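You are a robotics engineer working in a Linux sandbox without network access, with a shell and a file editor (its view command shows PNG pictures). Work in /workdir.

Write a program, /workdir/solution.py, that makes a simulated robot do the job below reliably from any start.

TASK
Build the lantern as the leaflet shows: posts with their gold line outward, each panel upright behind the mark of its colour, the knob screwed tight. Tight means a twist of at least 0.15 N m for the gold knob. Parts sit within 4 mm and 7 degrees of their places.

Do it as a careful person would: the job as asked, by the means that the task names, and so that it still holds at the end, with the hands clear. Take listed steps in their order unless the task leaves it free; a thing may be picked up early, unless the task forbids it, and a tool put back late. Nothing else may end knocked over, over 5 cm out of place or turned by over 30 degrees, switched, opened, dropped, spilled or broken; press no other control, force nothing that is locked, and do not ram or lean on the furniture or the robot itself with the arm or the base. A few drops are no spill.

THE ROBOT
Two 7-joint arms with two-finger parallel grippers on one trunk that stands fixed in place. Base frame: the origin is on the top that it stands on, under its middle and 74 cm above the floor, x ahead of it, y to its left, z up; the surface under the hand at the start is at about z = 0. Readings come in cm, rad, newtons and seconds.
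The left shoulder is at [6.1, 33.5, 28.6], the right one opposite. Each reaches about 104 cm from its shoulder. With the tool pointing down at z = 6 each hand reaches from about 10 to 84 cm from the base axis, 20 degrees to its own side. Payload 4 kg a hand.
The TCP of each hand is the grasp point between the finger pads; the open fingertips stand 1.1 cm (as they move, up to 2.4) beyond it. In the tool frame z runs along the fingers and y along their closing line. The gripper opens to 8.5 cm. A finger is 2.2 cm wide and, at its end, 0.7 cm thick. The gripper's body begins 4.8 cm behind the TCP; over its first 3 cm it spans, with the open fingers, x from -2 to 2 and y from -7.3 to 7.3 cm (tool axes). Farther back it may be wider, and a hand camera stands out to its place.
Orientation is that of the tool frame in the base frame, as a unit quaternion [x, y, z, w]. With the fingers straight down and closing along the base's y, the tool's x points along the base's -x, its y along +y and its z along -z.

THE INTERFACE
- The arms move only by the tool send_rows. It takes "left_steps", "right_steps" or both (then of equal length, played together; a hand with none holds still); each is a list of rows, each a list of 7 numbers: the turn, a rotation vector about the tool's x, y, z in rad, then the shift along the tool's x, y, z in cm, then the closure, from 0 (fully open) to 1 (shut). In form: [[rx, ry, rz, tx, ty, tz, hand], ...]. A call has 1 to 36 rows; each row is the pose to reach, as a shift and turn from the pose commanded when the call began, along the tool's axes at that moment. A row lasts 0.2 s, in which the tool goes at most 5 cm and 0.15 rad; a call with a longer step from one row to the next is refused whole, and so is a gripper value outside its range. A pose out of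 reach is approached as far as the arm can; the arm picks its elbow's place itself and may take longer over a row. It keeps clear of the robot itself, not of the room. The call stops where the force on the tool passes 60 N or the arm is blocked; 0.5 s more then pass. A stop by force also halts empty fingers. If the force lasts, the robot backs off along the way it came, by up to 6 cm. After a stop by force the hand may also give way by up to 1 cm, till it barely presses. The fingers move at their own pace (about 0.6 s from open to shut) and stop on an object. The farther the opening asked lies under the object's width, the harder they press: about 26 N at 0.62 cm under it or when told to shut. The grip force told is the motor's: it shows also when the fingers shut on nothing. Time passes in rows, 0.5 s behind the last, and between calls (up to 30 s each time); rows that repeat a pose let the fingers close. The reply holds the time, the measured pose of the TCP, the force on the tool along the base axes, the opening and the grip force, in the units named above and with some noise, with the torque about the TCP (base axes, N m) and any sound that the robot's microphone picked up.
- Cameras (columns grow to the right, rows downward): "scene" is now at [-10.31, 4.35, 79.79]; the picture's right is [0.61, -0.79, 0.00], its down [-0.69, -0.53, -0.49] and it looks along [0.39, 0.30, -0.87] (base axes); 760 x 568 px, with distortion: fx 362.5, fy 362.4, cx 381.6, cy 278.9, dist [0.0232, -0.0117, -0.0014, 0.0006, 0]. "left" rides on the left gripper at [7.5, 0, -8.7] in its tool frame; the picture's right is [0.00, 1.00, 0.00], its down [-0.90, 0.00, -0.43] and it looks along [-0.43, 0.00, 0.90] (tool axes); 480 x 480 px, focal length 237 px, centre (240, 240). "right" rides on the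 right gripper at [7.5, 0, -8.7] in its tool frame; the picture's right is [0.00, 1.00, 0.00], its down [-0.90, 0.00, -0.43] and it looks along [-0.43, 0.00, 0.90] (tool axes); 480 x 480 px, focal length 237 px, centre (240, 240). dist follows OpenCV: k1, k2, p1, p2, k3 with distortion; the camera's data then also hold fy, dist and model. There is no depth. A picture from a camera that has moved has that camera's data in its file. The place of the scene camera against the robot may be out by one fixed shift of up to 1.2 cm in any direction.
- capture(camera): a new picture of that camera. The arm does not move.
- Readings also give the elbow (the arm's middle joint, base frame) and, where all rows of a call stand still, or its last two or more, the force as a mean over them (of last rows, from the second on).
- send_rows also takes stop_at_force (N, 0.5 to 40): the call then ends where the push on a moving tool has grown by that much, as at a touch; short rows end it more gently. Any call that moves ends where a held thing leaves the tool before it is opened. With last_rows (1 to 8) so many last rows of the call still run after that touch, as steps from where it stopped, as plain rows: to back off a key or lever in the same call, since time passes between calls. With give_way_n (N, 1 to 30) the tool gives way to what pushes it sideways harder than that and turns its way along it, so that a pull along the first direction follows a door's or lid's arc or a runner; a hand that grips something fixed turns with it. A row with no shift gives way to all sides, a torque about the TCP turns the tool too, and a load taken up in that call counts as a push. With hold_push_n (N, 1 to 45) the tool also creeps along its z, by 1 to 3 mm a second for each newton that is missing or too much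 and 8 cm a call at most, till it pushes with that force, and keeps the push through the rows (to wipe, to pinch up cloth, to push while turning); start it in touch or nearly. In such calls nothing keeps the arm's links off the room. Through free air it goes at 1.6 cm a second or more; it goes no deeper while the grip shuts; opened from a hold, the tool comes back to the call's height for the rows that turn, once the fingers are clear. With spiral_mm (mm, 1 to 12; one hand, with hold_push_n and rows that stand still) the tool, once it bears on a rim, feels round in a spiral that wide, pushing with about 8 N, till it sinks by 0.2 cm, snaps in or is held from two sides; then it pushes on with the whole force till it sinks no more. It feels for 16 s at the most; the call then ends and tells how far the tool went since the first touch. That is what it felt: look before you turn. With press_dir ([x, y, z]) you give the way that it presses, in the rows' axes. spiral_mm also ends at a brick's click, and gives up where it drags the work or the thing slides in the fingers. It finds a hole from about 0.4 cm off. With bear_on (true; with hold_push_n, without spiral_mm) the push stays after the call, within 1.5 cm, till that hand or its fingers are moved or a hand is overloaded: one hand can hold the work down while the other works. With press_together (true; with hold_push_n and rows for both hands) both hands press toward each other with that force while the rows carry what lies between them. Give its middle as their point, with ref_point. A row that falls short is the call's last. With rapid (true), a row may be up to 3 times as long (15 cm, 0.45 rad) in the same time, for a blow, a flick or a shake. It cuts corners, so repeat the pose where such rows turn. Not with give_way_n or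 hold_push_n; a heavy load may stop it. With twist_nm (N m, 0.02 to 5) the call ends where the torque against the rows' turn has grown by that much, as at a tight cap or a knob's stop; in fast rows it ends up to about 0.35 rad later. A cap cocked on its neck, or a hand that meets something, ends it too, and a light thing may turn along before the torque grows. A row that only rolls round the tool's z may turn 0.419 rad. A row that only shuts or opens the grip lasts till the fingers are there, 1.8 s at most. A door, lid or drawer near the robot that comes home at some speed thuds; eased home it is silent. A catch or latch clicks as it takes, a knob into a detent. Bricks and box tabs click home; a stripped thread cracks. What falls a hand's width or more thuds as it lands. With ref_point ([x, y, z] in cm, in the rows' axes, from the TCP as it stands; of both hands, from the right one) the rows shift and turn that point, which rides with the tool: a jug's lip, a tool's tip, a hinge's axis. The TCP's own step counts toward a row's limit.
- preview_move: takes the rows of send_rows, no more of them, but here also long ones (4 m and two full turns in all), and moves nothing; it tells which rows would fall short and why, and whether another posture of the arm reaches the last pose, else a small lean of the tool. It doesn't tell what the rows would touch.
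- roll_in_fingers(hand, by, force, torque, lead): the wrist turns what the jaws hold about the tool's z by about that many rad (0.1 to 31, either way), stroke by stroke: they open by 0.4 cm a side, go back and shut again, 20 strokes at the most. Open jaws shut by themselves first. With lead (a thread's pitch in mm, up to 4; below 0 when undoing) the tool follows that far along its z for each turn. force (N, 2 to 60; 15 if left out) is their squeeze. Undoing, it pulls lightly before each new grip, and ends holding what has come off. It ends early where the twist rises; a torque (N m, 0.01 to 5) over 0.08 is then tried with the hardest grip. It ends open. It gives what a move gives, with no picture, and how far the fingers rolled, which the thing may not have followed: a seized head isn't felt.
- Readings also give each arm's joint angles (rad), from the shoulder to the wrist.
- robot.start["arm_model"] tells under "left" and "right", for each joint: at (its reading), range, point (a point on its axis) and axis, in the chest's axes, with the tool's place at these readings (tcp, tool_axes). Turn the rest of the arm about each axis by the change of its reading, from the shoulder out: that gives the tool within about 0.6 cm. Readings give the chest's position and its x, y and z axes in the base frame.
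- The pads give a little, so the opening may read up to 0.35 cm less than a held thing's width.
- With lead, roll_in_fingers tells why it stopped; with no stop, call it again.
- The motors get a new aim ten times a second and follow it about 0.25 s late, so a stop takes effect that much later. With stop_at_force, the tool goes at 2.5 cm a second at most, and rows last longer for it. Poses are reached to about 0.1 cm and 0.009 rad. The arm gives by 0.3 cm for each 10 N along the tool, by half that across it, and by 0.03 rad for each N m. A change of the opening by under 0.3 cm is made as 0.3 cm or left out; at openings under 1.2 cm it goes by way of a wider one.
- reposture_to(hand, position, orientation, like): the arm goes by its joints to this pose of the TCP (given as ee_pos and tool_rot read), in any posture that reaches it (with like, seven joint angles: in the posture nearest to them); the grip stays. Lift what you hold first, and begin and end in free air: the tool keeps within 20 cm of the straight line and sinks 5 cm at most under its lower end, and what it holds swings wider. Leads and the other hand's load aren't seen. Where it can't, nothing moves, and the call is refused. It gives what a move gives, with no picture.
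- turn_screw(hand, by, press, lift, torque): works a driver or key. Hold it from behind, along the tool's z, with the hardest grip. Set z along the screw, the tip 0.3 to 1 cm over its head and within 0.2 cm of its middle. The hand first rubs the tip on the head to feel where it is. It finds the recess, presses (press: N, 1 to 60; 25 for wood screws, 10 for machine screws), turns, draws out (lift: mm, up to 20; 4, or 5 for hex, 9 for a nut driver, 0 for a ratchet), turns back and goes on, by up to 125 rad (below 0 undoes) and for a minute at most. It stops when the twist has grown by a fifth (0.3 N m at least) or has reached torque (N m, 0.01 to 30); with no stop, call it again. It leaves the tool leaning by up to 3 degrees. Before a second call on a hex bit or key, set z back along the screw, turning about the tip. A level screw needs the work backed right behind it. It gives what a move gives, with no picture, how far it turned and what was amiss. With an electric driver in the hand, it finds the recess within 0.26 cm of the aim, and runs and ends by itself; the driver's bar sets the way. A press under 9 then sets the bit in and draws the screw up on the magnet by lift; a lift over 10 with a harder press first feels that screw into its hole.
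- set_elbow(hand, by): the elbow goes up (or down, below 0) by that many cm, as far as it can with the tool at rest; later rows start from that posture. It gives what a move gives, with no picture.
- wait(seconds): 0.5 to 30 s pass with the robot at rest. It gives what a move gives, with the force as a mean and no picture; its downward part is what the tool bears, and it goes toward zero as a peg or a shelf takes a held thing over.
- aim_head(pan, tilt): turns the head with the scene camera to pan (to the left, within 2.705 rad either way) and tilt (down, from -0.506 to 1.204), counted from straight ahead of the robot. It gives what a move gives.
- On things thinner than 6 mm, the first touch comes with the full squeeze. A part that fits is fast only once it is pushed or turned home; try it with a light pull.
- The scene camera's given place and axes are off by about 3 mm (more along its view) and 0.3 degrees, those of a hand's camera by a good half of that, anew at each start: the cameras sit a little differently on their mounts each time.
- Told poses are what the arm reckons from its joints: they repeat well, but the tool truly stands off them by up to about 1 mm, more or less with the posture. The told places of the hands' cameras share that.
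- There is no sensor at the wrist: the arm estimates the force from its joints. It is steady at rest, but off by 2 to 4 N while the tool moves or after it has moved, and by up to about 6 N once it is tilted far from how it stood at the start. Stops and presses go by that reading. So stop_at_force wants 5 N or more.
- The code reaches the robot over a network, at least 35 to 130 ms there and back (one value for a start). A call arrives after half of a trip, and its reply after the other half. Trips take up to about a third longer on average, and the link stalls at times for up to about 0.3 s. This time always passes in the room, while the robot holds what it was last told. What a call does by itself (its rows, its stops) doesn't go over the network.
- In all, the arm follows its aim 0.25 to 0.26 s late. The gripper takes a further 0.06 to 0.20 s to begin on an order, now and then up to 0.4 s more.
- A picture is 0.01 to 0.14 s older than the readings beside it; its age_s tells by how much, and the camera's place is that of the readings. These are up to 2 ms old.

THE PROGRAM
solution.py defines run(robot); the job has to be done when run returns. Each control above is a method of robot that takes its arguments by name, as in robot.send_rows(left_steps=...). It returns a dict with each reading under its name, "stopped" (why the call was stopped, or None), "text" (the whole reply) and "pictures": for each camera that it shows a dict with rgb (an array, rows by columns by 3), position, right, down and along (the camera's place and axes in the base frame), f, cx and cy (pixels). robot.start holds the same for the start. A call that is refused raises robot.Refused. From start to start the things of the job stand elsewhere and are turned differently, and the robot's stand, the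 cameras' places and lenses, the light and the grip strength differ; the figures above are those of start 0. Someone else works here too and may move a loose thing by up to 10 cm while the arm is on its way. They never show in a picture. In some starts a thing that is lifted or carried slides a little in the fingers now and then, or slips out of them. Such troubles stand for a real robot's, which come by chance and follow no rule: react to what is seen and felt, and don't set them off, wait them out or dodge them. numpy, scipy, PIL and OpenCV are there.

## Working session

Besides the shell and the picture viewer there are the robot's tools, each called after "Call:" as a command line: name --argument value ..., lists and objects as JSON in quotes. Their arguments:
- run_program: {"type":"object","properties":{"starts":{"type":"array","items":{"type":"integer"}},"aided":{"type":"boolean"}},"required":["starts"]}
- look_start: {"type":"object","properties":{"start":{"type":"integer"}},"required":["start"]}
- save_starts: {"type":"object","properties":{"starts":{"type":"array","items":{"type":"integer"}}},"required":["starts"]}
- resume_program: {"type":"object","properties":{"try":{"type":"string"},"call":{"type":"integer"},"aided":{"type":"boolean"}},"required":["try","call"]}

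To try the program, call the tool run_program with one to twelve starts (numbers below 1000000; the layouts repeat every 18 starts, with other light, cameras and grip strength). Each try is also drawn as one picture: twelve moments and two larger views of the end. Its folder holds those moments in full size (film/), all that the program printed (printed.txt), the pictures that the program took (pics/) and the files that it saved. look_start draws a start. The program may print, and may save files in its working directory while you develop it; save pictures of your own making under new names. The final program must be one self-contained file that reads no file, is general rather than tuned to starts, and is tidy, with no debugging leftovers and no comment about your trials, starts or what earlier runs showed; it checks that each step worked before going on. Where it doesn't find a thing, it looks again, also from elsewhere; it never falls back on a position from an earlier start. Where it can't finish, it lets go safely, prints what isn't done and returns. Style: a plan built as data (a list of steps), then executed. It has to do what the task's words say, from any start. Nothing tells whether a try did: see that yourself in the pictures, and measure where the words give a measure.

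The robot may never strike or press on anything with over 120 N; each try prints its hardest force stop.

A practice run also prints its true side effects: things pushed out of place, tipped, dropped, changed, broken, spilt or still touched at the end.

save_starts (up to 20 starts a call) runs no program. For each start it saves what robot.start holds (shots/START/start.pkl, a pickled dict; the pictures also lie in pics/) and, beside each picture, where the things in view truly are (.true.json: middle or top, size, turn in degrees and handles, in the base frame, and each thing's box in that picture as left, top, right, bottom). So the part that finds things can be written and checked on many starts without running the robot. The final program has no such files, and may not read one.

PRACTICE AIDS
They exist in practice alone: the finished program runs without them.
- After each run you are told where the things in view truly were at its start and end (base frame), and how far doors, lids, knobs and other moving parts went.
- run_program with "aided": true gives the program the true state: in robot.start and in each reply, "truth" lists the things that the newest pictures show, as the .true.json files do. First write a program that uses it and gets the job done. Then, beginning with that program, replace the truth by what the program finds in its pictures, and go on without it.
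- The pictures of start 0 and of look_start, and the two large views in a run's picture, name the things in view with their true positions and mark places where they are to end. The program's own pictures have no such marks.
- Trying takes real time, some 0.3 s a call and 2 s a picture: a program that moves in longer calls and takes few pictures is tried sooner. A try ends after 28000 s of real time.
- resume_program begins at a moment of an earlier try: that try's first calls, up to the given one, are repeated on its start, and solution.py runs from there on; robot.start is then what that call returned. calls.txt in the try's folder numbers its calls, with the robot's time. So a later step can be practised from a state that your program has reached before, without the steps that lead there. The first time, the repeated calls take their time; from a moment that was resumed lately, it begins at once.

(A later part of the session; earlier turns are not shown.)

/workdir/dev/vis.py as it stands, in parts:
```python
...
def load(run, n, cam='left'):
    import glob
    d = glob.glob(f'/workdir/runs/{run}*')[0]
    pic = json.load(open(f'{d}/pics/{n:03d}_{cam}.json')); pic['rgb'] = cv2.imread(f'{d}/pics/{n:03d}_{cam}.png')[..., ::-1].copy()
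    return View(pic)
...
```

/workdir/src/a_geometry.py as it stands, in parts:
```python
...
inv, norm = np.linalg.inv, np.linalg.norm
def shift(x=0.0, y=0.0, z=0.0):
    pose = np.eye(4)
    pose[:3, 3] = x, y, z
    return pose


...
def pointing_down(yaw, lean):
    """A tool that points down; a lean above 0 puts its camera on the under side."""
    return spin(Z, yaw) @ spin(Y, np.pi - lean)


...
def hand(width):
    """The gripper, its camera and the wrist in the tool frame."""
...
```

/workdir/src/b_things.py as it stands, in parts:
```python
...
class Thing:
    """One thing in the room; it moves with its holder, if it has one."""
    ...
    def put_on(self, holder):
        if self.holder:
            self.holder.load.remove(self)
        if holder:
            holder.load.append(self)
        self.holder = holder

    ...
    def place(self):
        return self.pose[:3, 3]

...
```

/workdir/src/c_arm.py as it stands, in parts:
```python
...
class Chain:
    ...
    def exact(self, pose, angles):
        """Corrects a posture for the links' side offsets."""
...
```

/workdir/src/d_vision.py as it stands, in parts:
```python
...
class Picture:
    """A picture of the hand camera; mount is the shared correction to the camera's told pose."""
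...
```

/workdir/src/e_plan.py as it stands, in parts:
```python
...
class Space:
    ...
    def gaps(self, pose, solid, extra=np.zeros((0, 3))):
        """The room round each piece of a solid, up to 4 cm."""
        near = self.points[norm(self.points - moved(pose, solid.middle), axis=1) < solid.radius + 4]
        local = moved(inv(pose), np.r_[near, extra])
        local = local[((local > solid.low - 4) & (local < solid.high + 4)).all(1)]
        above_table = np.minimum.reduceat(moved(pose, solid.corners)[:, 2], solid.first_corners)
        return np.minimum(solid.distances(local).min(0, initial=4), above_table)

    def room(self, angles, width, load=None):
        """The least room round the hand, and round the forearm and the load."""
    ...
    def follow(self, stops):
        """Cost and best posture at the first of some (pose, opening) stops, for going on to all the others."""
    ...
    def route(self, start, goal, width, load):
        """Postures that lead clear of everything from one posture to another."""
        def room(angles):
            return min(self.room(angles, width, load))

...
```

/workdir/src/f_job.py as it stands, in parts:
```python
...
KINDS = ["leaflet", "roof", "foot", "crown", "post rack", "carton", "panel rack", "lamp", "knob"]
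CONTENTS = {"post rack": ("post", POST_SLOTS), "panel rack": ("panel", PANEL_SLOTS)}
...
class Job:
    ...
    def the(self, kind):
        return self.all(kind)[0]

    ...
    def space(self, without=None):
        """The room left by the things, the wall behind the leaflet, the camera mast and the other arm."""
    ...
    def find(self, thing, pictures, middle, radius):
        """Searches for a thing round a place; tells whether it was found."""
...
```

```bash
cd /workdir; cat src/f_job.py src/z_dev.py dev/patch.py dev/build.sh; cat runs/011_start2/log.txt
```

```text
# ---------------------------------------------------------------- the job

KINDS = ["leaflet", "roof", "foot", "crown", "post rack", "carton", "panel rack", "lamp", "knob"]
CONTENTS = {"post rack": ("post", POST_SLOTS), "panel rack": ("panel", PANEL_SLOTS)}

# Views for the overview: bearing from the arm's base in degrees, distance, lean in degrees.
FIRST_VIEWS = [(100, 30, 0), (65, 30, 0), (55, 36, 30), (25, 36, 30), (20, 30, 0), (-25, 30, 0), (-70, 24, 0)]
FURTHER_VIEWS = [(bearing, distance, 20) for distance in (66, 50) for bearing in (55, 40, 25, 70, 10, 90, -15)]
LEVEL = (0.5, 0.5, 0.1, 0.0005, 0.0005, 0.05)
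POKES = [(0, 0)] + [(r * np.cos(a), r * np.sin(a)) for r, n in ((0.1, 4), (0.2, 8), (0.32, 10))
                    for a in np.arange(n) * 2 * np.pi / n]


def upright(pose):
    """The same place and heading, standing exactly upright."""
    return shift(*pose[:3, 3]) @ spin(Z, heading(pose))


class Job:
    def __init__(self, robot):
        self.robot = robot
        self.arm, self.idle = Arm(robot, "left"), Arm(robot, "right")
        self.chain = self.arm.chain
        self.mount = np.zeros(6)
        self.things, self.overview = [], []
        self.load = None
        self.last_picture = None

    def all(self, kind):
        return [thing for thing in self.things if thing.kind == kind]

    def the(self, kind):
        return self.all(kind)[0]

    def others(self, thing):
        return [other for other in self.things if other not in thing.group]

    # ---- moving about

    def space(self, without=None):
        """The room left by the things, the wall behind the leaflet, the camera mast and the other arm."""
        pose, joints, _ = self.idle.chain.forward(self.idle.angles)
        fixed = [tube(self.chain.shoulder * (1, 1, 0), self.chain.shoulder + 4 * Z, 5.2),
                 tube((0, 0, 13), (-16, 0, 75), 4.5), box((-11, 9), 8, (0, 15)).skin(2),
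                 tube(pose[:3, 3], joints[5], 10)]
        for leaflet in self.all("leaflet"):
            fixed.append(moved(leaflet.pose, np.array(list(product([-12], range(-60, 61, 3), range(0, 70, 3))))))
        without = without or self.load and self.load[0]
        return Space(self.chain, np.concatenate(fixed), self.others(without) if without else self.things)

    def travel(self, pose, angles=None):
        """Takes the hand to a pose in free air, round everything known."""
        space, width = self.space(), round(min(self.arm.width, OPEN), 1)
        angles = space.follow([(pose, width)])[1] if angles is None else angles
        if angles is None:
            raise Trouble("a place is out of the arm's reach")
        at = self.arm.angles
        route = space.route(at, self.chain.exact(pose, angles), width, self.load)
        for stop in route:
            count = int(abs(stop - at)[:6].max() / 1.0) + 1
            for between in np.linspace(at, stop, count + 1)[1:-1]:
                self.arm.swing(between)
            self.arm.swing(stop, pose if stop is route[-1] else None)
            at = stop

    def park_idle_arm(self):
        """Draws the right hand up and back, out of the left arm's way."""
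        pose = shift(z=36 - self.idle.aim[2, 3]) @ self.idle.aim
        self.idle.go(pose)
        out = pose[:2, 3] - self.idle.chain.base
        self.idle.go(shift(*(out * (27 / norm(out) - 1))) @ pose)

    # ---- looking

    def picture(self):
        data = self.robot.capture(camera="left")["pictures"]["left"]
        self.last_picture = Picture(data, self.arm.pose, self.arm.width, self.mount)
        if self.load:
            self.load[0].move_to(self.arm.pose @ self.load[1])
        return self.last_picture

    def view_from(self, bearing, distance, lean):
        """A picture from high up, or none if the arm can't get there."""
        pose = shift(*self.chain.base, 42 if distance < 45 else 34) @ spin(Z, bearing * DEG) @ shift(distance)
        try:
            self.travel(pose @ pointing_down(0, lean * DEG) @ spin(Z, 0.5))
        except Slipped:
            raise
        except Trouble:
            return []
        return [self.picture()]

    def find(self, thing, pictures, middle, radius):
        """Searches for a thing round a place; tells whether it was found."""
        others = [other for other in self.others(thing) if not self.load or other is not self.load[0]]
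        score, pose = search(thing, pictures, others, middle, radius)
        if score > 0.5:
            thing.move_to(pose)
            fit(thing, pictures, others + thing.group, (1, 1, 0, 0, 0, 0.1), members=[thing])
        return score > 0.5

    def survey(self):
        """Finds every thing, going to further views while one is missing."""
        self.arm.go(shift(z=max(0, 38 - self.arm.aim[2, 3])) @ self.arm.aim)
        self.arm.grip(OPEN)
        self.overview = [picture for view in FIRST_VIEWS for picture in self.view_from(*view)]
        for view in [*FURTHER_VIEWS, None]:
            for kind in KINDS:
                if not self.all(kind):
                    thing = Thing(kind, np.eye(4))
                    content, slots = CONTENTS.get(kind, (None, []))
                    for slot in slots:
                        Thing(content, slot, thing)
                    if self.find(thing, self.overview, self.chain.base + (35, 10), 68):
                        self.things += thing.group
            missing = [kind for kind in KINDS[1:] if kind != "carton" and not self.all(kind)]
            if not missing:
                return
            self.overview += self.view_from(*view) if view else []
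        raise Trouble("not found: " + ", ".join(missing))

    def calibrate(self):
        """Corrects the camera's mount from views all round the foot, and reads the marks' colours."""
        foot = self.the("foot")
        out = foot.place[:2] - self.chain.base
        middle = shift(*(self.chain.base + out * np.clip(norm(out), 27, 60) / norm(out)), 27)
        bearing = np.arctan2(out[1], out[0])
        pictures = []
        for roll, up in ((2.4, 0), (0.8, 0), (-0.8, 0), (-2.4, 0), (-2.4, 9), (0.8, 9)):
            try:
                self.travel(shift(z=up) @ middle @ pointing_down(bearing + np.pi + roll, 0))
            except Trouble:
                continue
            pictures.append(self.picture())
        self.locate(foot, pictures)
        fit(foot, pictures, self.things, LEVEL, (0.2, 0.2, 0.2, 0.004, 0.004, 0.004), members=[foot])
        reds = [self.redness(moved(foot.pose @ side, np.array([(7.24, y, FOOT_TOP) for y in (-1, 0, 1)])), pictures)
                for side in SIDES]
        self.marks = ["red" if red > np.median(reds) else "cream" for red in reds]
        spots = np.array(list(product((-2.2, -1.8, 1.8, 2.2), (-0.3, 0.3), range(3, 10))))
        for picture in self.overview:
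            self.locate(self.the("panel rack"), self.overview)
            break
        panels = self.all("panel")
        reds = [self.redness(moved(panel.pose, spots), self.overview) for panel in panels]
        for panel, red in zip(panels, reds):
            panel.colour = "red" if red > np.median(reds) else "cream"

    def redness(self, points, pictures):
        colours = np.concatenate([p.sample(p.pixels(points[p.shows(points, self.things)][:, None]))[:, 0]
                                  for p in pictures if p.shows(points, self.things).any()])
        return np.median(np.log((colours[:, 0] + 4) / (colours[:, 1] + 4)))

    def locate(self, thing, pictures):
        """Fits a free-standing thing to pictures, searching round about if it isn't where it was."""
        if tilt(thing.pose) < 0.1:
            thing.move_to(upright(thing.pose))
        before = thing.pose
        around = [other for other in self.things if not self.load or other is not self.load[0]]
        share = fit(thing, pictures, around, LEVEL, members=[thing])
        if share < 0.45 or agreement(thing, pictures, [t for t in around if t not in thing.group]) < 0.3:
            thing.move_to(before)
            if not self.find(thing, pictures, thing.place, 13):
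                raise Trouble(f"the {thing.kind} is not where it was")
            fit(thing, pictures, around, LEVEL, members=[thing])

    def close_views(self, things, count):
        """Pictures from the best places for seeing some things near where the hand is."""
        space, start, near = self.space(), self.arm.aim, self.arm.angles
        width = round(min(self.arm.width, OPEN), 1)
        camera = copy(self.last_picture)
        camera.free = hand_mask(width, tuple(camera.eye.round(2).ravel()), camera.focal, camera.size)
        least = min(1.5, 0.8 * min(space.room(near, width, self.load)))
        options = []
        for way in product((0, 6, -6, 15, -15), (0, 6, -6, 15, -15), (0, 5)):
            pose = shift(*way) @ start
            if self.load:
                self.load[0].move_to(pose @ self.load[1])
            seen = len(visible_edges(camera.imagined(pose), things, self.things)[0])
            options.append((seen * np.exp(-norm(way) / 15), np.array(way, float)))
        pictures, ways = [], []
        for _, way in sorted(options, key=lambda option: -option[0]):
            path = [self.chain.reach(shift(*way * part) @ start, near) for part in (0.25, 0.5, 0.75, 1)]
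            if len(ways) < count and all(norm(way - other) > 5.5 for other in ways) and all(
                    angles is not None and min(space.room(self.chain.exact(shift(*way * part) @ start, angles), width, self.load)) > least
                    for part, angles in zip((0.25, 0.5, 0.75, 1), path)):
                if way.any():
                    self.arm.go(shift(*way) @ start)
                pictures.append(self.picture())
                ways.append(way)
                if way.any():
                    self.arm.go(start)
        return pictures or [self.picture()]

    def look_at(self, part):
        """Measures a part that is about to be gripped."""
        pictures = self.close_views([part], 2)
        self.locate(part.holder or part, pictures)
        if part.kind == "post":
            fit(part, pictures, self.things, (0.2, 0.2, 0.02, 0.0005, 0.0005, 0.02), reaches=(3, 2, 1.5))
        if part.kind == "panel":
            slot = part.pose
            fit(part, pictures, self.things, (0.2, 0.05, 0.02, 0.04, 0.0005, 0.005), reaches=(6, 4, 2, 1.5))
            part.move_to(slot @ shift((inv(slot) @ part.pose)[0, 3]))
        return pictures

    # ---- handling

    def pick(self, part, grasp, angles):
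        """Grips a part and lifts it; tells whether it stood where the grip was planned for."""
        handling, planned = HANDLING[part.kind], part.pose
        self.travel(planned @ grasp @ shift(z=-BACK_OFF), self.chain.reach(planned @ grasp @ shift(z=-BACK_OFF), angles))
        self.arm.grip(handling.opening)
        self.look_at(part)
        if part.shape.repeat == 0 and tilt(part.pose) < 0.1:
            part.move_to(shift(*part.place) @ spin(Z, heading(planned)))
        change = unscrew(inv(planned) @ part.pose)
        if norm(change[:3]) > 0.8 or norm(change[3:]) > 0.1:
            return False
        pose = part.pose @ grasp
        self.arm.go(pose, step=1.0, stop_at_force=15)
        self.arm.settle(pose)
        self.arm.grip(0)
        if abs(self.arm.width - handling.width) > 0.3:
            self.arm.grip(handling.opening)
            self.arm.go(pose @ shift(z=-BACK_OFF))
            raise Trouble(f"the fingers did not close on the {part.kind} as expected")
        held = inv(self.arm.pose) @ part.pose
        aim = inv(grasp)
        held[1] = aim[1]
        held[:3, :3] = aim[:3, :3] if False else Rotation.from_matrix(held[:3, :3]).as_matrix()
        self.load = part, held
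        part.put_on(None)
        self.arm.go(shift(z=2.5) @ self.arm.aim, step=0.7)
        self.arm.go(shift(z=handling.rise - 2.5) @ self.arm.aim)
        return True

    def measure_load(self, picture):
        """Corrects where the held part sits in the fingers."""
        part = self.load[0]
        tool = picture.told @ inv(picture.eye)
        part.move_to(tool @ self.load[1])
        fit(part, [picture], [part], (0.05, 0.05, 0.3, 0.002, 0.002, 0.01), reaches=(8, 5, 3, 2, 1.5))
        self.load = part, inv(tool) @ part.pose

    def lower(self, goal, catches):
        """Brings the held part straight down to its seat, feeling for the way in where it catches."""
        seat = goal @ inv(self.load[1])
        height = catches[0] + 0.7
        self.arm.go(shift(z=height) @ seat)
        self.arm.settle(shift(z=height) @ seat)
        seat = shift(z=-height) @ self.arm.aim
        middle, poke, deepest = np.zeros(2), 0, height
        while True:
            line = shift(*(middle + POKES[poke])) @ seat
            self.arm.go(shift(z=height) @ line)
            for level, step in self.stages(height, catches):
                if self.arm.line(shift(z=level) @ line, step=step, stop_at_force=7):
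                    break
            reached = (self.arm.pose @ self.load[1])[2, 3] - goal[2, 3]
            if reached < 0.3:
                return
            if reached < deepest - 0.3:
                middle, poke, deepest = middle + POKES[poke], 0, reached
            poke, height = poke + 1, reached + 0.5
            self.arm.go(shift(z=height) @ line)
            if poke == len(POKES):
                raise Trouble(f"the {self.load[0].kind} does not go into its place")

    @staticmethod
    def stages(height, catches):
        """Heights to go down to and row lengths: short rows wherever the part may catch."""
        stages = []
        for catch in [*catches, 0]:
            stages += [(catch + 0.5, 0.5), (catch - 0.5 if catch else -0.3, 0.15)]
        return [(level, step) for level, step in stages if level < height - 0.05]

    def let_go(self, goal, holder=None):
        part = self.load[0]
        self.arm.grip(HANDLING[part.kind].opening)
        self.load = None
        part.move_to(goal)
        part.put_on(holder)
        self.arm.go(self.arm.aim @ shift(z=-BACK_OFF), step=1.5)

    def assemble(self, kind, seats, catches, drop, colour=None):
        """Puts the next loose part of a kind in one of the seats, given in the foot's frame."""
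        foot = self.the("foot")
        parts = [part for part in self.all(kind) if part.holder is not foot and part.colour == colour]
        free = [poses for poses in seats
                if all(norm(moved(foot.pose, poses[0][:3, 3]) - t.place) > 1 for t in foot.load if t.kind == kind)]
        for _ in range(4):
            moves = choose_move(parts, [[foot.pose @ pose for pose in poses] for poses in free], drop, self.space)
            if not moves:
                raise Trouble(f"no grip takes the {kind} to its place")
            move = moves[0]
            if self.pick(move.part, move.grasp, move.pick_angles):
                break
        part, seat = move.part, inv(foot.pose) @ move.goal
        above = shift(z=drop) @ move.goal @ move.grasp
        self.travel(above, self.chain.reach(above, move.place_angles))
        pictures = self.close_views([foot], 2)
        self.locate(foot, pictures)
        self.measure_load(self.picture())
        self.lower(foot.pose @ seat, catches)
        self.let_go(foot.pose @ seat, foot)
        self.check_seated(part)

    def check_seated(self, part):
        pictures = self.close_views([part], 2)
        self.locate(part.holder, pictures)
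        fit(part, pictures, self.things, (0.1, 0.1, 0.3, 0.02, 0.02, 0.03))


def turns(pose, count):
    return [pose @ spin(Z, k * 2 * np.pi / count) for k in range(count)]


def run(robot):
    job = Job(robot)
    job.park_idle_arm()
    job.survey()
    job.calibrate()
    job.assemble("lamp", [turns(shift(z=FOOT_TOP), 18)], [ROD_TOP - FOOT_TOP], 20)
    for _ in range(6):
        job.assemble("post", [[corner @ shift(z=FOOT_TOP - TENON)] for corner in CORNERS], [TENON], 5)
    for colour in ["red"] * 3 + ["cream"] * 3:
        job.assemble("panel", [turns(side @ shift(6.235, 0, FOOT_TOP) @ spin(Z, np.pi / 2), 2)
                               for side, mark in zip(SIDES, job.marks) if mark == colour], [12.2, 10.95], 14, colour)
    job.assemble("crown", [turns(shift(z=CROWN_SEAT), 6)], [ROD_TOP - CROWN_SEAT, 1.25], 9.5)
    job.assemble("roof", [turns(shift(z=CROWN_SEAT + PLATE), 6)], [3.5], 8.5)

# ======== dev logging
import pickle, traceback, time
np.set_printoptions(precision=3, suppress=True, linewidth=200)
_log = open('log.txt', 'w'); _pics = []; _truth = {}; _J = []
def log(*a): print(*a, file=_log, flush=True)
def _f(v, n=2): return '[' + ' '.join(('%.' + str(n) + 'f') % x for x in v) + ']'
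_call = Arm.call; _n = [0]; _verbose = [False]
def call(self, control, aim, **kw):
    t0 = time.time()
    try:
        return _call(self, control, aim, **kw)
    finally:
        r = self.reply; _n[0] += 1
        extra = [l for l in r['text'].split('\n') if not l.startswith(('left', 'right', 'chest', 'head', 'time'))]
        extra = [e.replace("the force on the tool changed by as much as was asked; the commanded pose now lies on the row's line, as far along as the tool got", 'TOUCH') for e in extra]
        if _verbose[0] or extra:
            log('   #%d' % _n[0], control[:4], 't%.0f' % r['time_s'], _f(self.pose[:3, 3]), 'e', _f((self.pose - aim)[:3, 3]) if aim is not None else '', 'F', _f(self.reading('wrist_force'), 0), 'w', self.width, *extra)
Arm.call = call
_picture = Job.picture
def picture(self):
    cap = self.robot.capture; got = {}
    class R:
        def capture(s, **kw):
            got.update(cap(**kw)); return got
    real, self.robot = self.robot, R()
    try: p = _picture(self)
    finally: self.robot = real
    _n[0] += 1
    d = dict(got['pictures']['left']); d['rgb'] = cv2.imencode('.png', d['rgb'])[1]
    p.index = len(_pics); p.truth = got.get('truth') or []
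    _pics.append(dict(data=d, tool=self.arm.pose, width=self.arm.width, truth=p.truth, mount=self.mount.copy(), call=_n[0],
        things=[(t.kind, t.pose, self.things.index(t.holder) if t.holder else -1, t.colour) for t in self.things], load=self.load and self.things.index(self.load[0])))
    return p
Job.picture = picture
def _err(thing, pictures):
    c = [t for p in pictures[-1:] for t in p.truth if t['name'].endswith(thing.kind)]
    if not c: return ''
    mid = moved(thing.pose, thing.shape.solid.middle)
    t = min(c, key=lambda t: norm(mid - t['centre']))
    rep = np.degrees(thing.shape.repeat) or 1e-9
    return 'TRUE-est %s yaw %.1f tilt %s' % (_f(t['centre'] - mid), (t['yaw'] - np.degrees(heading(thing.pose)) + rep / 2) % rep - rep / 2, t['tilt'])
_fit = fit
def fit(thing, pictures, *a, **kw):
    before = thing.pose
    share = _fit(thing, pictures, *a, **kw)
    d = unscrew(inv(before) @ thing.pose)
    log('  fit', thing.kind, [p.index for p in pictures][-3:], 'share %.2f' % share, 'd', _f(d[:3]), _f(d[3:] * 1000, 0), 'z %.2f' % thing.place[2], _err(thing, pictures))
    return share
_agreement = agreement
def agreement(*a):
    r = _agreement(*a)
    if r < 0.55: log('  agree', a[0].kind, '%.2f' % r)
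    return r
_search = search
def search(*a):
    r = _search(*a); log('  search', a[0].kind, '%.2f' % r[0], _f(r[1][:3, 3], 1)); return r
_choose = choose_move
def choose_move(*a, **kw):
    t0 = time.process_time(); r = _choose(*a, **kw)
    log(' moves', a[0][0].kind, ['%.1f@%d' % (m.cost, round(np.degrees(np.arcsin(-m.grasp[2, 0])))) for m in r], 'q', *[_f(q) for m in r[:1] for q in (m.pick_angles, m.place_angles)], '%.1fs' % (time.process_time() - t0))
    return r
def _wrap(name, verbose=False):
    f = getattr(Job, name)
    def g(self, *a, **kw):
        log(name.upper(), '#%d' % _n[0], *[x if isinstance(x, str) else x.kind for x in a if isinstance(x, (str, Thing))]); _J[:] = [self]
        old, _verbose[0] = _verbose[0], verbose
        try: return f(self, *a, **kw)
        except Trouble as e:
            log('  TROUBLE', name, e); raise
        finally: _verbose[0] = old
    setattr(Job, name, g)
for _name in DEV_WRAP: _wrap(_name.rstrip('!'), _name.endswith('!'))
_run = run
def run(robot):
    t0 = time.time()
    try: _run(robot)
    except Exception:
        log(traceback.format_exc()); print(traceback.format_exc()[-400:])
    log('END mount', _J and _J[0].mount, 'cpu %.0f wall %.0f' % (time.process_time(), time.time() - t0))
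    pickle.dump(_pics, open('pics.pkl', 'wb'))

DEV_WRAP = ['survey', 'calibrate', 'assemble', 'lower!', 'let_go!', 'check_seated']
_cal = Job.calibrate
def _calibrate(self):
    _cal(self)
    for p in self.all('post'):
        if np.cos(heading(p.pose) - 140 * DEG) < 0: p.move_to(p.pose @ spin(Z, np.pi))
Job.calibrate = _calibrate
#!/bin/bash
cd /workdir/src
{ for f in a_geometry b_things c_arm d_vision e_plan f_job; do cat $f.py; [ $f != f_job ] && printf '\n\n'; done
if [ "$1" != clean ]; then cat ../dev/patch.py z_dev.py; fi; } > /workdir/solution.py
python -m py_compile /workdir/solution.py; rm -rf /workdir/__pycache__
SURVEY #2
  search leaflet 0.83 [69.8 33.1 0.0]
  fit leaflet [4, 5, 6] share 0.31 d [1.19 0.39 0.00] [0 0 -36] z 0.00 
  search roof 0.88 [42.3 30.8 0.0]
  fit roof [4, 5, 6] share 0.62 d [-0.01 0.28 0.00] [0 0 -20] z 0.00 TRUE-est [-0.10 -0.06 0.00] yaw -0.4 tilt 0
  search foot 0.78 [54.7 48.3 0.0]
  fit foot [4, 5, 6] share 0.69 d [-0.43 0.18 0.00] [0 0 49] z 0.00 TRUE-est [-0.11 -0.13 0.05] yaw -0.5 tilt 0
  search crown 0.92 [65.1 66.9 0.0]
  fit crown [4, 5, 6] share 0.74 d [0.45 0.20 0.00] [0 0 -113] z 0.00 TRUE-est [0.03 -0.12 0.00] yaw 0.5 tilt 0
  search post rack 0.72 [51.5 77.2 0.0]
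  fit post rack [4, 5, 6] share 0.68 d [-0.14 0.23 0.00] [0 0 -10] z 0.00 
  search carton 0.78 [43.3 -4.1 0.0]
  fit carton [4, 5, 6] share 0.55 d [-0.15 -0.94 0.00] [0 0 44] z 0.00 TRUE-est [-0.17 0.12 0.00] yaw 0.4 tilt 0
  search panel rack 0.71 [25.0 41.4 0.0]
  fit panel rack [4, 5, 6] share 0.68 d [0.12 0.22 0.00] [0 0 19] z 0.00 
  search lamp 0.80 [40.3 51.0 0.0]
  fit lamp [4, 5, 6] share 0.68 d [0.01 -0.02 0.00] [0 0 -9] z 0.00 TRUE-est [-0.15 -0.18 0.00] yaw 0.0 tilt 0
  search knob 0.84 [36.9 55.5 1.3]
  fit knob [4, 5, 6] share 0.67 d [0.00 0.04 0.03] [70 0 -0] z 1.33 TRUE-est [-0.17 -0.08 -0.03] yaw -0.0 tilt 90
CALIBRATE #19
Traceback (most recent call last):
  File "solution.py", line 1263, in run
    try: _run(robot)
         ~~~~^^^^^^^
  File "solution.py", line 1170, in run
    job.calibrate()
    ~~~~~~~~~~~~~^^
  File "solution.py", line 1254, in g
    try: return f(self, *a, **kw)
                ~^^^^^^^^^^^^^^^^
  File "solution.py", line 1183, in _calibrate
    _cal(self)
    ~~~~^^^^^^
  File "solution.py", line 982, in calibrate
    self.locate(foot, pictures)
    ~~~~~~~~~~~^^^^^^^^^^^^^^^^
  File "solution.py", line 1007, in locate
    share = fit(thing, pictures, around, LEVEL, members=[thing])
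  File "solution.py", line 1232, in fit
    share = _fit(thing, pictures, *a, **kw)
  File "solution.py", line 661, in fit
    rows, misses = np.concatenate(rows) * play, np.concatenate(misses)
                   ~~~~~~~~~~~~~~^^^^^^
ValueError: need at least one array to concatenate

END mount [0. 0. 0. 0. 0. 0.] cpu 10 wall 18
```

```bash
cd /workdir; cat src/d_vision.py dev/env.py dev/t7.py
```

```text
# ---------------------------------------------------------------- pictures

COLOURS = ["table", "any", "red", "brown", "tan", "white", "gold", "mark"]


def ramp(value, low, high):
    return np.clip((value - low) / (high - low), 0, 1)


def colour_maps(rgb, free):
    """How much each pixel speaks for (+) or against (-) each colour, judged against the blue table."""
    logs = np.log(rgb + 4)
    blue = free & (logs[..., 2] - logs[..., 0] > 0.2) & (logs[..., 2] - logs[..., 1] > 0.07) & (rgb[..., 2] > 45)
    if blue.sum() > 3000:
        logs = logs - np.median(logs[blue], axis=0) + np.log([104, 128, 154])
    warm, cool, light = logs[..., 0] - logs[..., 1], logs[..., 2] - logs[..., 1], logs[..., 1] - np.log(128)
    table = ramp(cool - warm, 0.14, 0.26) * ramp(cool, 0.03, 0.1)
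    red = ramp(warm, 0.4, 0.65) * ramp(light + warm, -0.55, -0.3)
    brown = ramp(warm, -0.02, 0.08) * ramp(light + warm, 0.2, -0.1) * ramp(cool, -0.4, -0.25) * (1 - red)
    yellow = ramp(warm, 0.0, 0.08) * ramp(warm, 0.65, 0.45)
    tan = yellow * ramp(cool, -0.1, -0.2) * ramp(cool, -0.85, -0.65) * ramp(light, -0.9, -0.5)
    gold = yellow * ramp(cool, -0.35, -0.6)
    white = ramp(abs(warm), 0.18, 0.1) * ramp(abs(cool + 0.05), 0.25, 0.15) * ramp(light, -0.1, 0.15)
    against = [1 - table, red, brown, tan, white, gold, np.maximum(red, ramp(light, 0.1, 0.3) * (1 - table))]
    return np.stack([1.3 * table - 0.3] + [colour - table for colour in against], -1).astype(np.float32)


@lru_cache(None)
def hand_mask(width, eye, focal, size):
    """Which pixels of the hand camera the hand itself leaves free."""
    eye = np.reshape(eye, (4, 4))
    u, v = np.meshgrid(*[(np.arange(0, size, 4) + 2 - size / 2) / focal] * 2)
    far = moved(eye, 40 * np.c_[u.ravel(), v.ravel(), np.ones(u.size)])
    hidden = Solid(hand(width).pieces[:-3]).hides(far, eye[:3, 3], slack=-0.15).reshape(u.shape)
    return cv2.resize(hidden.astype(np.float32), (size, size)) == 0


class Picture:
    """A picture of the hand camera; mount is the shared correction to the camera's told pose."""

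    def __init__(self, data, tool, width, mount):
        self.told = shift(*data["position"])
        self.told[:3, :3] = Rotation.from_matrix(np.array([data["right"], data["down"], data["along"]]).T).as_matrix()
        self.mount, self.focal = mount, data["f"]
        self.centre = np.array([data["cx"], data["cy"]]) - 0.5
        self.size = len(data["rgb"])
        self.rgb = cv2.GaussianBlur(np.asarray(data["rgb"], np.float32), (0, 0), 0.7)
        self.eye = inv(tool) @ self.told
        self.free = hand_mask(round(min(width, OPEN), 1), tuple(self.eye.round(2).ravel()), self.focal, self.size)
        self.maps = colour_maps(self.rgb, self.free)

    def imagined(self, tool):
        """The same camera with the tool elsewhere, to tell what would be in view."""
        other = copy(self)
        other.told = tool @ self.eye
        return other

    @property
    def pose(self):
        return self.told @ screw(self.mount)

    def pixels(self, points):
        local = moved(inv(self.pose), points)
        return local[..., :2] / np.maximum(local[..., 2:], 0.01) * self.focal + self.centre

    def cells(self, points, free):
        """The nearest row and column for each point, and whether the picture shows that place."""
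        u, v = np.moveaxis(np.clip(self.pixels(points) + 0.5, 0, self.size - 1).astype(int), -1, 0)
        return v, u, (np.minimum(u, v) > 2) & (np.maximum(u, v) < self.size - 3) & free[v, u]

    def sample(self, pixels):
        flat = pixels.reshape(len(pixels), -1, 2).astype(np.float32)
        return cv2.remap(self.rgb, flat, None, cv2.INTER_LINEAR, borderMode=cv2.BORDER_REPLICATE).reshape(*pixels.shape[:-1], 3)

    def shows(self, points, things):
        """Which points are in view and hidden by none of the things."""
        shown = self.cells(points, self.free)[2]
        for thing in things:
            back, solid = inv(thing.pose), thing.shape.solid
            local, eye = moved(back, points), moved(back, self.pose[:3, 3])
            rays = local - eye
            near = shown & (norm(np.cross(rays, solid.middle - eye), axis=1) < solid.radius * norm(rays, axis=1))
            if near.any():
                shown[near] = ~solid.hides(local[near], eye)
        return shown

    def without(self, things):
        """The free pixels that show none of the things."""
        free = self.free.astype(np.uint8)
        for thing in things:
            for piece in thing.shape.solid.pieces:
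                points = moved(thing.pose, piece.corners)
                if moved(inv(self.pose), points)[:, 2].min() > 1:
                    cv2.fillConvexPoly(free, cv2.convexHull(self.pixels(points).round().astype(np.int32)), 0)
        return free > 0


# ---------------------------------------------------------------- finding things by colour

def probes_of(thing, rest):
    """Points to look at on a thing in a resting pose, and on the table round it, with their colours."""
    parts = [(rest @ inv(thing.pose) @ member.pose, member.shape) for member in thing.group]
    points = np.concatenate([moved(pose, shape.probes) for pose, shape in parts])
    normals = np.concatenate([shape.normals @ pose[:3, :3].T for pose, shape in parts])
    colours = np.array([COLOURS.index(colour) for _, shape in parts for colour in shape.colours])
    outline = moved(rest, thing.shape.solid.corners)[:, :2]
    outline = outline[ConvexHull(outline).vertices]
    for a, b in zip(outline, np.roll(outline, -1, 0)):
        out = np.r_[b[1] - a[1], a[0] - b[0], 0] / norm(b - a)
        rim = np.c_[np.linspace(a, b, int(norm(b - a)) + 3)[1:-1], np.zeros(int(norm(b - a)) + 1)] + 0.7 * out
        points, normals = np.r_[points, rim], np.r_[normals, [out + 0.3 * Z] * len(rim)]
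        colours = np.r_[colours, [0] * len(rim)]
    keep = np.flatnonzero(normals[:, 2] > -0.5)
    keep = np.random.default_rng(0).permutation(keep)
    rank = np.array([(colours[keep[:i]] == colours[k]).sum() for i, k in enumerate(keep)])
    keep = keep[np.argsort(rank, kind="stable")][:min(200, (rank < 80).sum())]
    return points[keep], normals[keep], colours[keep]


def colour_score(places, probes, pictures, masks):
    """How well the colours agree, from -1 to 1, for each (x, y, yaw)."""
    points, normals, colours = probes
    cos, sin = np.cos(places[:, 2:]), np.sin(places[:, 2:])

    def turned(v):
        return np.stack([cos * v[:, 0] - sin * v[:, 1], sin * v[:, 0] + cos * v[:, 1], 0 * cos + v[:, 2]], -1)

    points, normals = turned(points) + places[:, None] * (1, 1, 0), turned(normals)
    total, count = 0, 0
    for picture, mask in zip(pictures, masks):
        v, u, seen = picture.cells(points, mask)
        seen &= np.einsum("ijk,ijk->ij", normals, picture.pose[:3, 3] - points) > 0
        total, count = total + picture.maps[v, u, colours] * seen, count + seen
    kinds = np.unique(colours)[:, None] == colours
    return ((total @ kinds.T) / (count @ kinds.T + 0.15 * kinds.sum(1))).mean(1)


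def agreement(thing, pictures, known):
    """How well the colours agree with a thing where it is believed to be."""
    probes = probes_of(thing, shift(*-thing.place[:2]) @ thing.pose)
    return colour_score(np.array([[*thing.place[:2], 0]]), probes, pictures, [p.without(known) for p in pictures])[0]


def search(thing, pictures, known, middle, radius):
    """The best place for a thing within a radius by its colours: (score, pose)."""
    masks = [picture.without(known) for picture in pictures]
    taken = cKDTree(np.concatenate([[(1e3, 1e3)]] + [moved(t.pose, t.shape.skin)[:, :2] for t in known]))
    pitch = np.clip(thing.shape.solid.radius / 5, 0.7, 2.5)
    axis = np.arange(-radius, radius + pitch, pitch)
    grid = np.array([xy for xy in product(axis, axis) if np.hypot(*xy) <= radius]) + middle[:2]
    grid = grid[taken.query(grid)[0] > 1.0]
    rng, best = np.random.default_rng(0), (-1.0, thing.pose)
    for rest in thing.shape.rests:
        probes = probes_of(thing, rest)
        spots = [picture.cells(np.c_[grid, np.full(len(grid), 1.0)], mask) for picture, mask in zip(pictures, masks)]
        solid = sum(picture.maps[v, u, 1] * seen for picture, (v, u, seen) in zip(pictures, spots)) > 0
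        repeat = thing.shape.repeat if tilt(rest) < 0.1 else 2 * np.pi
        yaws = np.arange(0, repeat + 1e-6, 0.2 if pitch > 1 else 0.5)
        places = np.array([(*xy, yaw) for xy in grid[solid] for yaw in yaws])
        if not len(places):
            continue
        for count, keep in ((12, 3000), (48, 300), (None, 12)):
            few = [array[:count] for array in probes]
            scores = np.concatenate([colour_score(chunk, few, pictures, masks)
                                     for chunk in np.array_split(places, len(places) // 10000 + 1)])
            places = places[np.argsort(-scores)[:keep]]
        for spread in (0.6, 0.4, 0.25, 0.15, 0.1):
            steps = rng.normal(size=(15, *places.shape)) * spread * (pitch, pitch, 0.25 * (repeat > 0))
            places = np.r_[places, (places + steps).reshape(-1, 3)]
            scores = colour_score(places, probes, pictures, masks)
            places = places[np.argsort(-scores)[:12]]
        if scores.max() > best[0]:
            best = scores.max(), shift(*places[0, :2]) @ spin(Z, places[0, 2]) @ rest
    return best


# ---------------------------------------------------------------- fitting things by their edges

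def visible_edges(picture, things, around):
    """Points on the outlines and creases that a picture should show, and the edges' directions there."""
    edges = np.concatenate([thing.shape.edges @ thing.pose[:3, :3].T + np.outer([1, 0, 0, 0], thing.place)
                            for thing in things])
    point, along, first, second = edges.transpose(1, 0, 2)
    sight = picture.pose[:3, 3] - point
    sight /= norm(sight, axis=1)[:, None]
    facing = np.sort([(first * sight).sum(1), (second * sight).sum(1)], axis=0)
    keep = (facing[1] > 0) & ((facing[0] < 0) | (facing[0] > 0.15) & ((first * second).sum(1) < 0.6))
    keep &= abs((along * sight).sum(1)) < 0.97
    keep[keep] = picture.shows(point[keep], around)
    return point[keep], along[keep]


def find_edges(picture, things, around, reach):
    """Looks across each visible edge for the step in colour: points, pixel normals, pixels, found."""
    point, along = visible_edges(picture, things, around)
    if not len(point):
        return point, np.zeros((0, 2)), np.zeros((0, 2)), np.zeros(0, bool)
    pixel = picture.pixels(point)
    tangent = picture.pixels(point + 0.01 * along) - pixel
    tangent /= norm(tangent, axis=1)[:, None]
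    normal = tangent[:, ::-1] * (-1, 1)
    across = np.arange(-reach - 2, reach + 2.1, 0.25)
    spots = pixel[:, None, None] + normal[:, None, None] * across[:, None, None] + tangent[:, None, None] * [[-1], [0], [1]]
    profile = picture.sample(spots).mean(2)
    slope, across = norm(profile[:, 4:] - profile[:, :-4], axis=-1), across[2:-2]
    peaks = (slope >= np.roll(slope, 1, 1)) & (slope >= np.roll(slope, -1, 1)) & (abs(across) <= reach)
    best = (np.sqrt(slope) * peaks * np.exp(-(across / reach) ** 2)).argmax(1)
    height = (slope * peaks)[np.arange(len(best)), best]
    weight = np.clip(slope - 0.7 * height[:, None], 0, None) * (abs(across - across[best, None]) < 1.3) + 1e-9
    offset = (weight * across).sum(1) / weight.sum(1)
    return point, normal, pixel + normal * offset[:, None], height > 3


def fit(thing, pictures, around, play, mount_play=None, reaches=(5, 3, 2, 1.5, 1.5), members=None):
    """Moves a thing until its edges lie on those in the pictures; gives the share that do.

    play is how far it is likely to be off along and about its own axes, or the base's if it lies.
    With mount_play the camera's mount is corrected along with it.
    """
    play = np.r_[play, np.zeros(6) if mount_play is None else mount_play]
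    axes = thing.pose[:3, :3] if tilt(thing.pose) < 0.5 else np.eye(3)
    change, share = np.zeros(12), 0.0
    for reach in reaches:
        rows, misses, expected = [], [], 0
        for picture in pictures:
            point, normal, pixel, found = find_edges(picture, members or thing.group, around, reach)
            expected += len(point)
            point, normal, pixel, eye = point[found], normal[found], pixel[found], picture.pose
            local = moved(inv(eye), point)
            slope = np.c_[normal, -(normal * local[:, :2]).sum(1) / local[:, 2]] * picture.focal / local[:, 2:]
            push = slope @ eye[:3, :3].T
            rows.append(np.c_[push @ axes, np.cross(point - thing.place, push) @ axes, -slope, -np.cross(local, slope)])
            misses.append(((pixel - picture.pixels(point)) * normal).sum(1))
        rows, misses = np.concatenate(rows) * play, np.concatenate(misses)
        if len(misses) < 8:
            return 0.0
        step = np.zeros(12)
        for scale in np.geomspace(reach, max(0.35, reach / 5), 6):
            weight = 1 / (1 + ((misses - rows @ step) / scale) ** 2) ** 2
            step = np.linalg.solve((rows.T * weight) @ rows + np.eye(12), (rows.T * weight) @ misses - change)
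        share = (abs(misses - rows @ step) < 0.8).sum() / expected
        change += step
        step *= play
        thing.move_to(shift(*(thing.place + axes @ step[:3])) @ spin(axes @ step[3:6]) @ shift(*-thing.place) @ thing.pose)
        pictures[0].mount += step[6:]
    return share
import pickle, glob, json, time, sys
for f in ['a_geometry','b_things','c_arm','d_vision','e_plan','f_job']: exec(compile(open(f'/workdir/src/{f}.py').read(), f, 'exec'))
np.set_printoptions(precision=3, suppress=True, linewidth=170)
def tool_of(r, side='left'):
    T = shift(*r[side+'_ee_pos']); T[:3,:3] = Rotation.from_quat(r[side+'_tool_rot']).as_matrix(); return T
def survey(run):
    V = pickle.load(open(glob.glob(f'/workdir/runs/{run}/views.pkl')[0],'rb')); mount = np.zeros(6)
    truth = {}
    for p, r, t in V:
        for x in t or []: truth[(x['name'], tuple(x['centre']))] = x
    return [Picture(p, tool_of(r), r['left_gripper_width'], mount) for p, r, t in V], list(truth.values())
def true_thing(t):
    kind = t['name'].split()[-1]
    P = shift(t['centre'][0], t['centre'][1], t['foot_top_z'][0]) @ spin(Z, t['yaw']*DEG)
    if kind == 'post': P = P @ shift(0.16)
    if kind == 'knob' and t['tilt'] > 45: P = P @ shift(0, 1.65, 1.33) @ spin(X, np.pi/2)
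    th = Thing(kind, P); th.colour = t['name'].split()[0]; return th
def overlay(pic, things, around=None, sc=2, crop=None):
    im = cv2.resize(np.clip(pic.rgb,0,255).astype(np.uint8), None, fx=sc, fy=sc, interpolation=cv2.INTER_CUBIC)
    if things:
        pt, n, px, f = find_edges(pic, things, around or things, 1.5)
        for a, b, ok in zip(pic.pixels(pt), px, f):
            cv2.circle(im, tuple(((a+.5)*sc).astype(int)), 1, (0,255,0) if ok and norm(a-b)<.8 else (255,0,255), -1)
    if crop is not None:
        c, h = ((pic.pixels(crop[0])+.5)*sc).astype(int), int(crop[1]*sc)
        im = np.pad(im, ((h,h),(h,h),(0,0))); c = np.clip(c, 0, 480*sc); im = im[c[1]:c[1]+2*h, c[0]:c[0]+2*h]
    return im
def save(name, ims, cols):
    h = max(i.shape[0] for i in ims); w = max(i.shape[1] for i in ims); rows = (len(ims) + cols - 1) // cols
    M = np.zeros((rows * h, cols * w, 3), np.uint8)
    for k, i in enumerate(ims): M[k // cols * h:k // cols * h + i.shape[0], k % cols * w:k % cols * w + i.shape[1]] = i
    cv2.imwrite('/workdir/dev/'+name, M[..., ::-1])
exec(open('/workdir/dev/env.py').read())
exec(compile(open('/workdir/src/e_plan.py').read(),'e_plan','exec'))
keep=pickle.load(open('/workdir/dev/keep.pkl','rb'))
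def layout(s):
    T={}
    for f in glob.glob(f'/workdir/shots/{s}/pics/*.true.json'):
        for t in json.load(open(f))['things']: T[(t['name'],tuple(t['centre']))]=t
    th=[true_thing(t) for t in T.values()]
    for k,r in (('post','post rack'),('panel','panel rack')):
        c=[t for t in th if t.kind==k]
        P=shift(*np.mean([t.place for t in c],0)[:2])@spin(Z,heading(c[0].pose)); th.append(Thing(r,P))
    if s in keep: th+=[Thing(k,p) for k,p in keep[s] if k=='leaflet' or (k in('knob','carton') and k not in [t.kind for t in th])]
    return th
for s in map(int,sys.argv[1:]):
    st=pickle.load(open(f'/workdir/shots/{s}/start.pkl','rb')); ch=Chain(st,'left'); th=layout(s)
    fixed=np.r_[tube((6,33,0),(6,33,33),5.2),tube((0,0,0),(-16,0,75),4.5),box((-11,9),8,(0,15)).skin(2),tube((24,-13,34),(24,-13,70),9)]
    foot=[t for t in th if t.kind=='foot'][0]; t0=time.time()
    def ends(parts, places, entry, built):
        M=choose_move(parts,places,entry,lambda p: Space(ch,fixed,[t for t in th if t is not p]+built))
        lean=lambda g: int(round(np.degrees(np.arcsin(-g[2,0]))))
        return ' '.join('%.0f@%d'%(m.cost,lean(m.grasp)) for m in M)+' X'*(len(parts)-len(M))
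    F=foot.pose; of=lambda k:[t for t in th if t.kind==k]
    out=['lamp '+ends(of('lamp'),[[F@shift(z=2)@spin(Z,a) for a in np.arange(0,360,20)*DEG]],20,[])]
    built=[Thing('lamp',F@shift(z=2))]; th=[t for t in th if t.kind!='lamp']
    out.append('posts '+ends(of('post'),[[F@c@shift(z=.6)] for c in CORNERS],15.5,built))
    built+=[Thing('post',F@c@shift(z=.6)) for c in CORNERS]; th=[t for t in th if t.kind!='post']
    out.append('panels '+ends(of('panel'),[[F@c@shift(6.235,0,2)@spin(Z,a) for a in (np.pi/2,-np.pi/2)] for c in SIDES],14.5,built))
    th=[t for t in th if t.kind!='panel']
    out.append('crown '+ends(of('crown'),[[F@shift(z=CROWN_SEAT)@spin(Z,k*SIXTH) for k in range(6)]],9.5,built))
    out.append('roof '+ends(of('roof'),[[F@shift(z=CROWN_SEAT+.8)@spin(Z,k*SIXTH) for k in range(6)]],8.5,built))
    print(s,'r=%.0f'%norm(foot.place[:2]-ch.base),'%.0fs'%(time.time()-t0),' | '.join(out),flush=True)
```

View /workdir/start0/pics/000_scene.png

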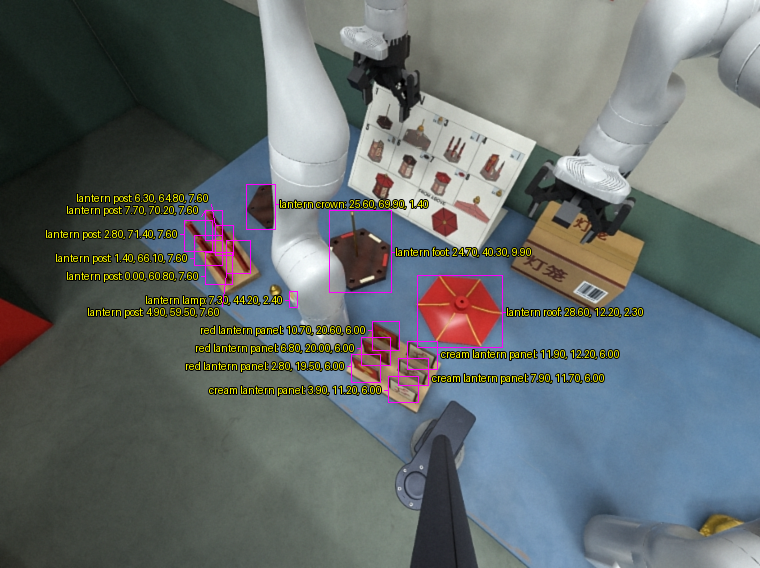

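```bash
cd /workdir; ls runs/011_start2 runs/011_start3; grep -v '^  fit' runs/011_start3/log.txt | head -20; cat >> dev/env.py <<'EOF'
def load_run(run):
    D = pickle.load(open(glob.glob(f'/workdir/runs/{run}*/pics.pkl')[0], 'rb'))
    return D
def pic_of(D, i, mount=None):
    d = D[i]; data = dict(d['data']); data['rgb'] = cv2.imdecode(data['rgb'], 1)
    p = Picture(data, d['tool'], d['width'], d['mount'].copy() if mount is None else mount); p.truth = d['truth']; p.index = i
    return p
def things_of(D, i):
    T = [Thing(k, P) for k, P, h, c in D[i]['things']]
    for t, (k, P, h, c) in zip(T, D[i]['things']):
        t.colour = c
        if h >= 0: t.put_on(T[h])
    return T
class Fake:
    def __init__(s, n): s.start = pickle.load(open(f'/workdir/shots/{n}/start.pkl', 'rb'))
EOF
cat > dev/t9.py <<'EOF'
exec(open('/workdir/dev/env.py').read())
D = load_run('011_start2'); job = Job(Fake(2)); job.overview = [pic_of(D, i) for i in range(len(D))]
for kind in KINDS:
    thing = Thing(kind, np.eye(4)); content, slots = CONTENTS.get(kind, (None, []))
    for slot in slots: Thing(content, slot, thing)
    if job.find(thing, job.overview, job.chain.base + (35, 10), 68): job.things += thing.group
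pickle.dump([(t.kind, t.pose) for t in job.things], open('/tmp/th2.pkl','wb'))
sp = job.space()
foot = job.the('foot'); out = foot.place[:2] - job.chain.base; bearing = np.arctan2(out[1], out[0])
middle = shift(*(job.chain.base + out * np.clip(norm(out), 27, 60) / norm(out)), 27)
print([d['tool'][:3,3] for d in D])
for roll, up in ((2.4, 0), (0.8, 0), (-0.8, 0), (-2.4, 0), (-2.4, 9), (0.8, 9)):
    pose = shift(z=up) @ middle @ pointing_down(bearing + np.pi + roll, 0)
    print(roll, sp.follow([(pose, 8.5)]), sp.gaps(pose, hand(8.5)).min())
    c, q = sp.follow([(pose, 8.5)])
    if q is not None:
        q0 = sp.follow([(D[-1]['tool'], 8.5)])[1]
        print(sp.room(q0, 8.5), sp.room(q, 8.5))
        try: print(sp.route(q0, job.chain.exact(pose, q), 8.5, None))
        except Trouble as e: print(e)
EOF
python dev/t9.py
```

```text
runs/011_start2:
calls.txt
film
film.png
log.txt
pics
pics.pkl
printed.txt
solution.py

runs/011_start3:
calls.txt
film
film.png
log.txt
pics
pics.pkl
printed.txt
solution.py
SURVEY #2
  search leaflet 0.84 [64.7 27.8 0.0]
  search roof 0.88 [29.1 28.7 0.0]
  search foot 0.77 [52.2 47.5 0.0]
  search crown 0.83 [70.9 70.2 0.0]
  search post rack 0.73 [55.1 77.5 0.0]
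  search carton 0.77 [43.0 -4.8 0.0]
  search panel rack 0.70 [25.7 49.4 0.0]
  search lamp 0.82 [58.9 61.9 0.0]
  search knob 0.86 [38.5 57.8 0.0]
CALIBRATE #19
Traceback (most recent call last):
  File "solution.py", line 1263, in run
    try: _run(robot)
         ~~~~^^^^^^^
  File "solution.py", line 1170, in run
    job.calibrate()
    ~~~~~~~~~~~~~^^
  File "solution.py", line 1254, in g
    try: return f(self, *a, **kw)
[array([ 0.74, 62.52, 42.04]), array([18.79, 60.18, 41.99]), array([26.62, 62.52, 41.98]), array([38.68, 48.18, 41.96]), array([34.21, 43.25, 41.97]), array([33.12, 20.3 , 41.97]), array([14.13, 10.47, 42.05])]
2.4 (np.float64(0.0), array([-0.304,  0.496,  0.   ,  1.319, -0.   ,  1.326, -2.4  ])) 3.8401585899137727
(np.float64(2.0828665391642596), np.float64(5.0)) (np.float64(3.752874574958212), np.float64(5.0))
there is no clear way for the arm
0.8 (np.float64(0.0), array([-0.304,  0.496,  0.   ,  1.319, -0.   ,  1.326, -0.8  ])) 3.4115855773115755
(np.float64(2.0828665391642596), np.float64(5.0)) (np.float64(3.3320069937983434), np.float64(5.0))
there is no clear way for the arm
-0.8 (np.float64(2.17813136621726), array([-0.304,  0.496,  0.   ,  1.319,  0.   ,  1.326,  0.8  ])) 0.8442009590670487
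(np.float64(2.0828665391642596), np.float64(5.0)) (np.float64(0.7384756821777962), np.float64(5.0))
there is no clear way for the arm
-2.4 (np.float64(0.0), array([-0.304,  0.496,  0.   ,  1.319,  0.   ,  1.326,  2.4  ])) 2.838039765919453
(np.float64(2.0828665391642596), np.float64(5.0)) (np.float64(2.750049470099134), np.float64(5.0))
there is no clear way for the arm
-2.4 (np.float64(0.001248628414115687), array([-0.304,  0.472,  0.   ,  1.071,  0.   ,  1.599,  2.4  ])) 2.838039765919453
(np.float64(2.0828665391642596), np.float64(5.0)) (np.float64(2.7489007675693586), np.float64(5.0))
there is no clear way for the arm
0.8 (np.float64(0.001248628414115687), array([-0.304,  0.472,  0.   ,  1.071, -0.   ,  1.599, -0.8  ])) 3.4115855773115755
(np.float64(2.0828665391642596), np.float64(5.0)) (np.float64(3.330902387473613), np.float64(5.0))
there is no clear way for the arm
```

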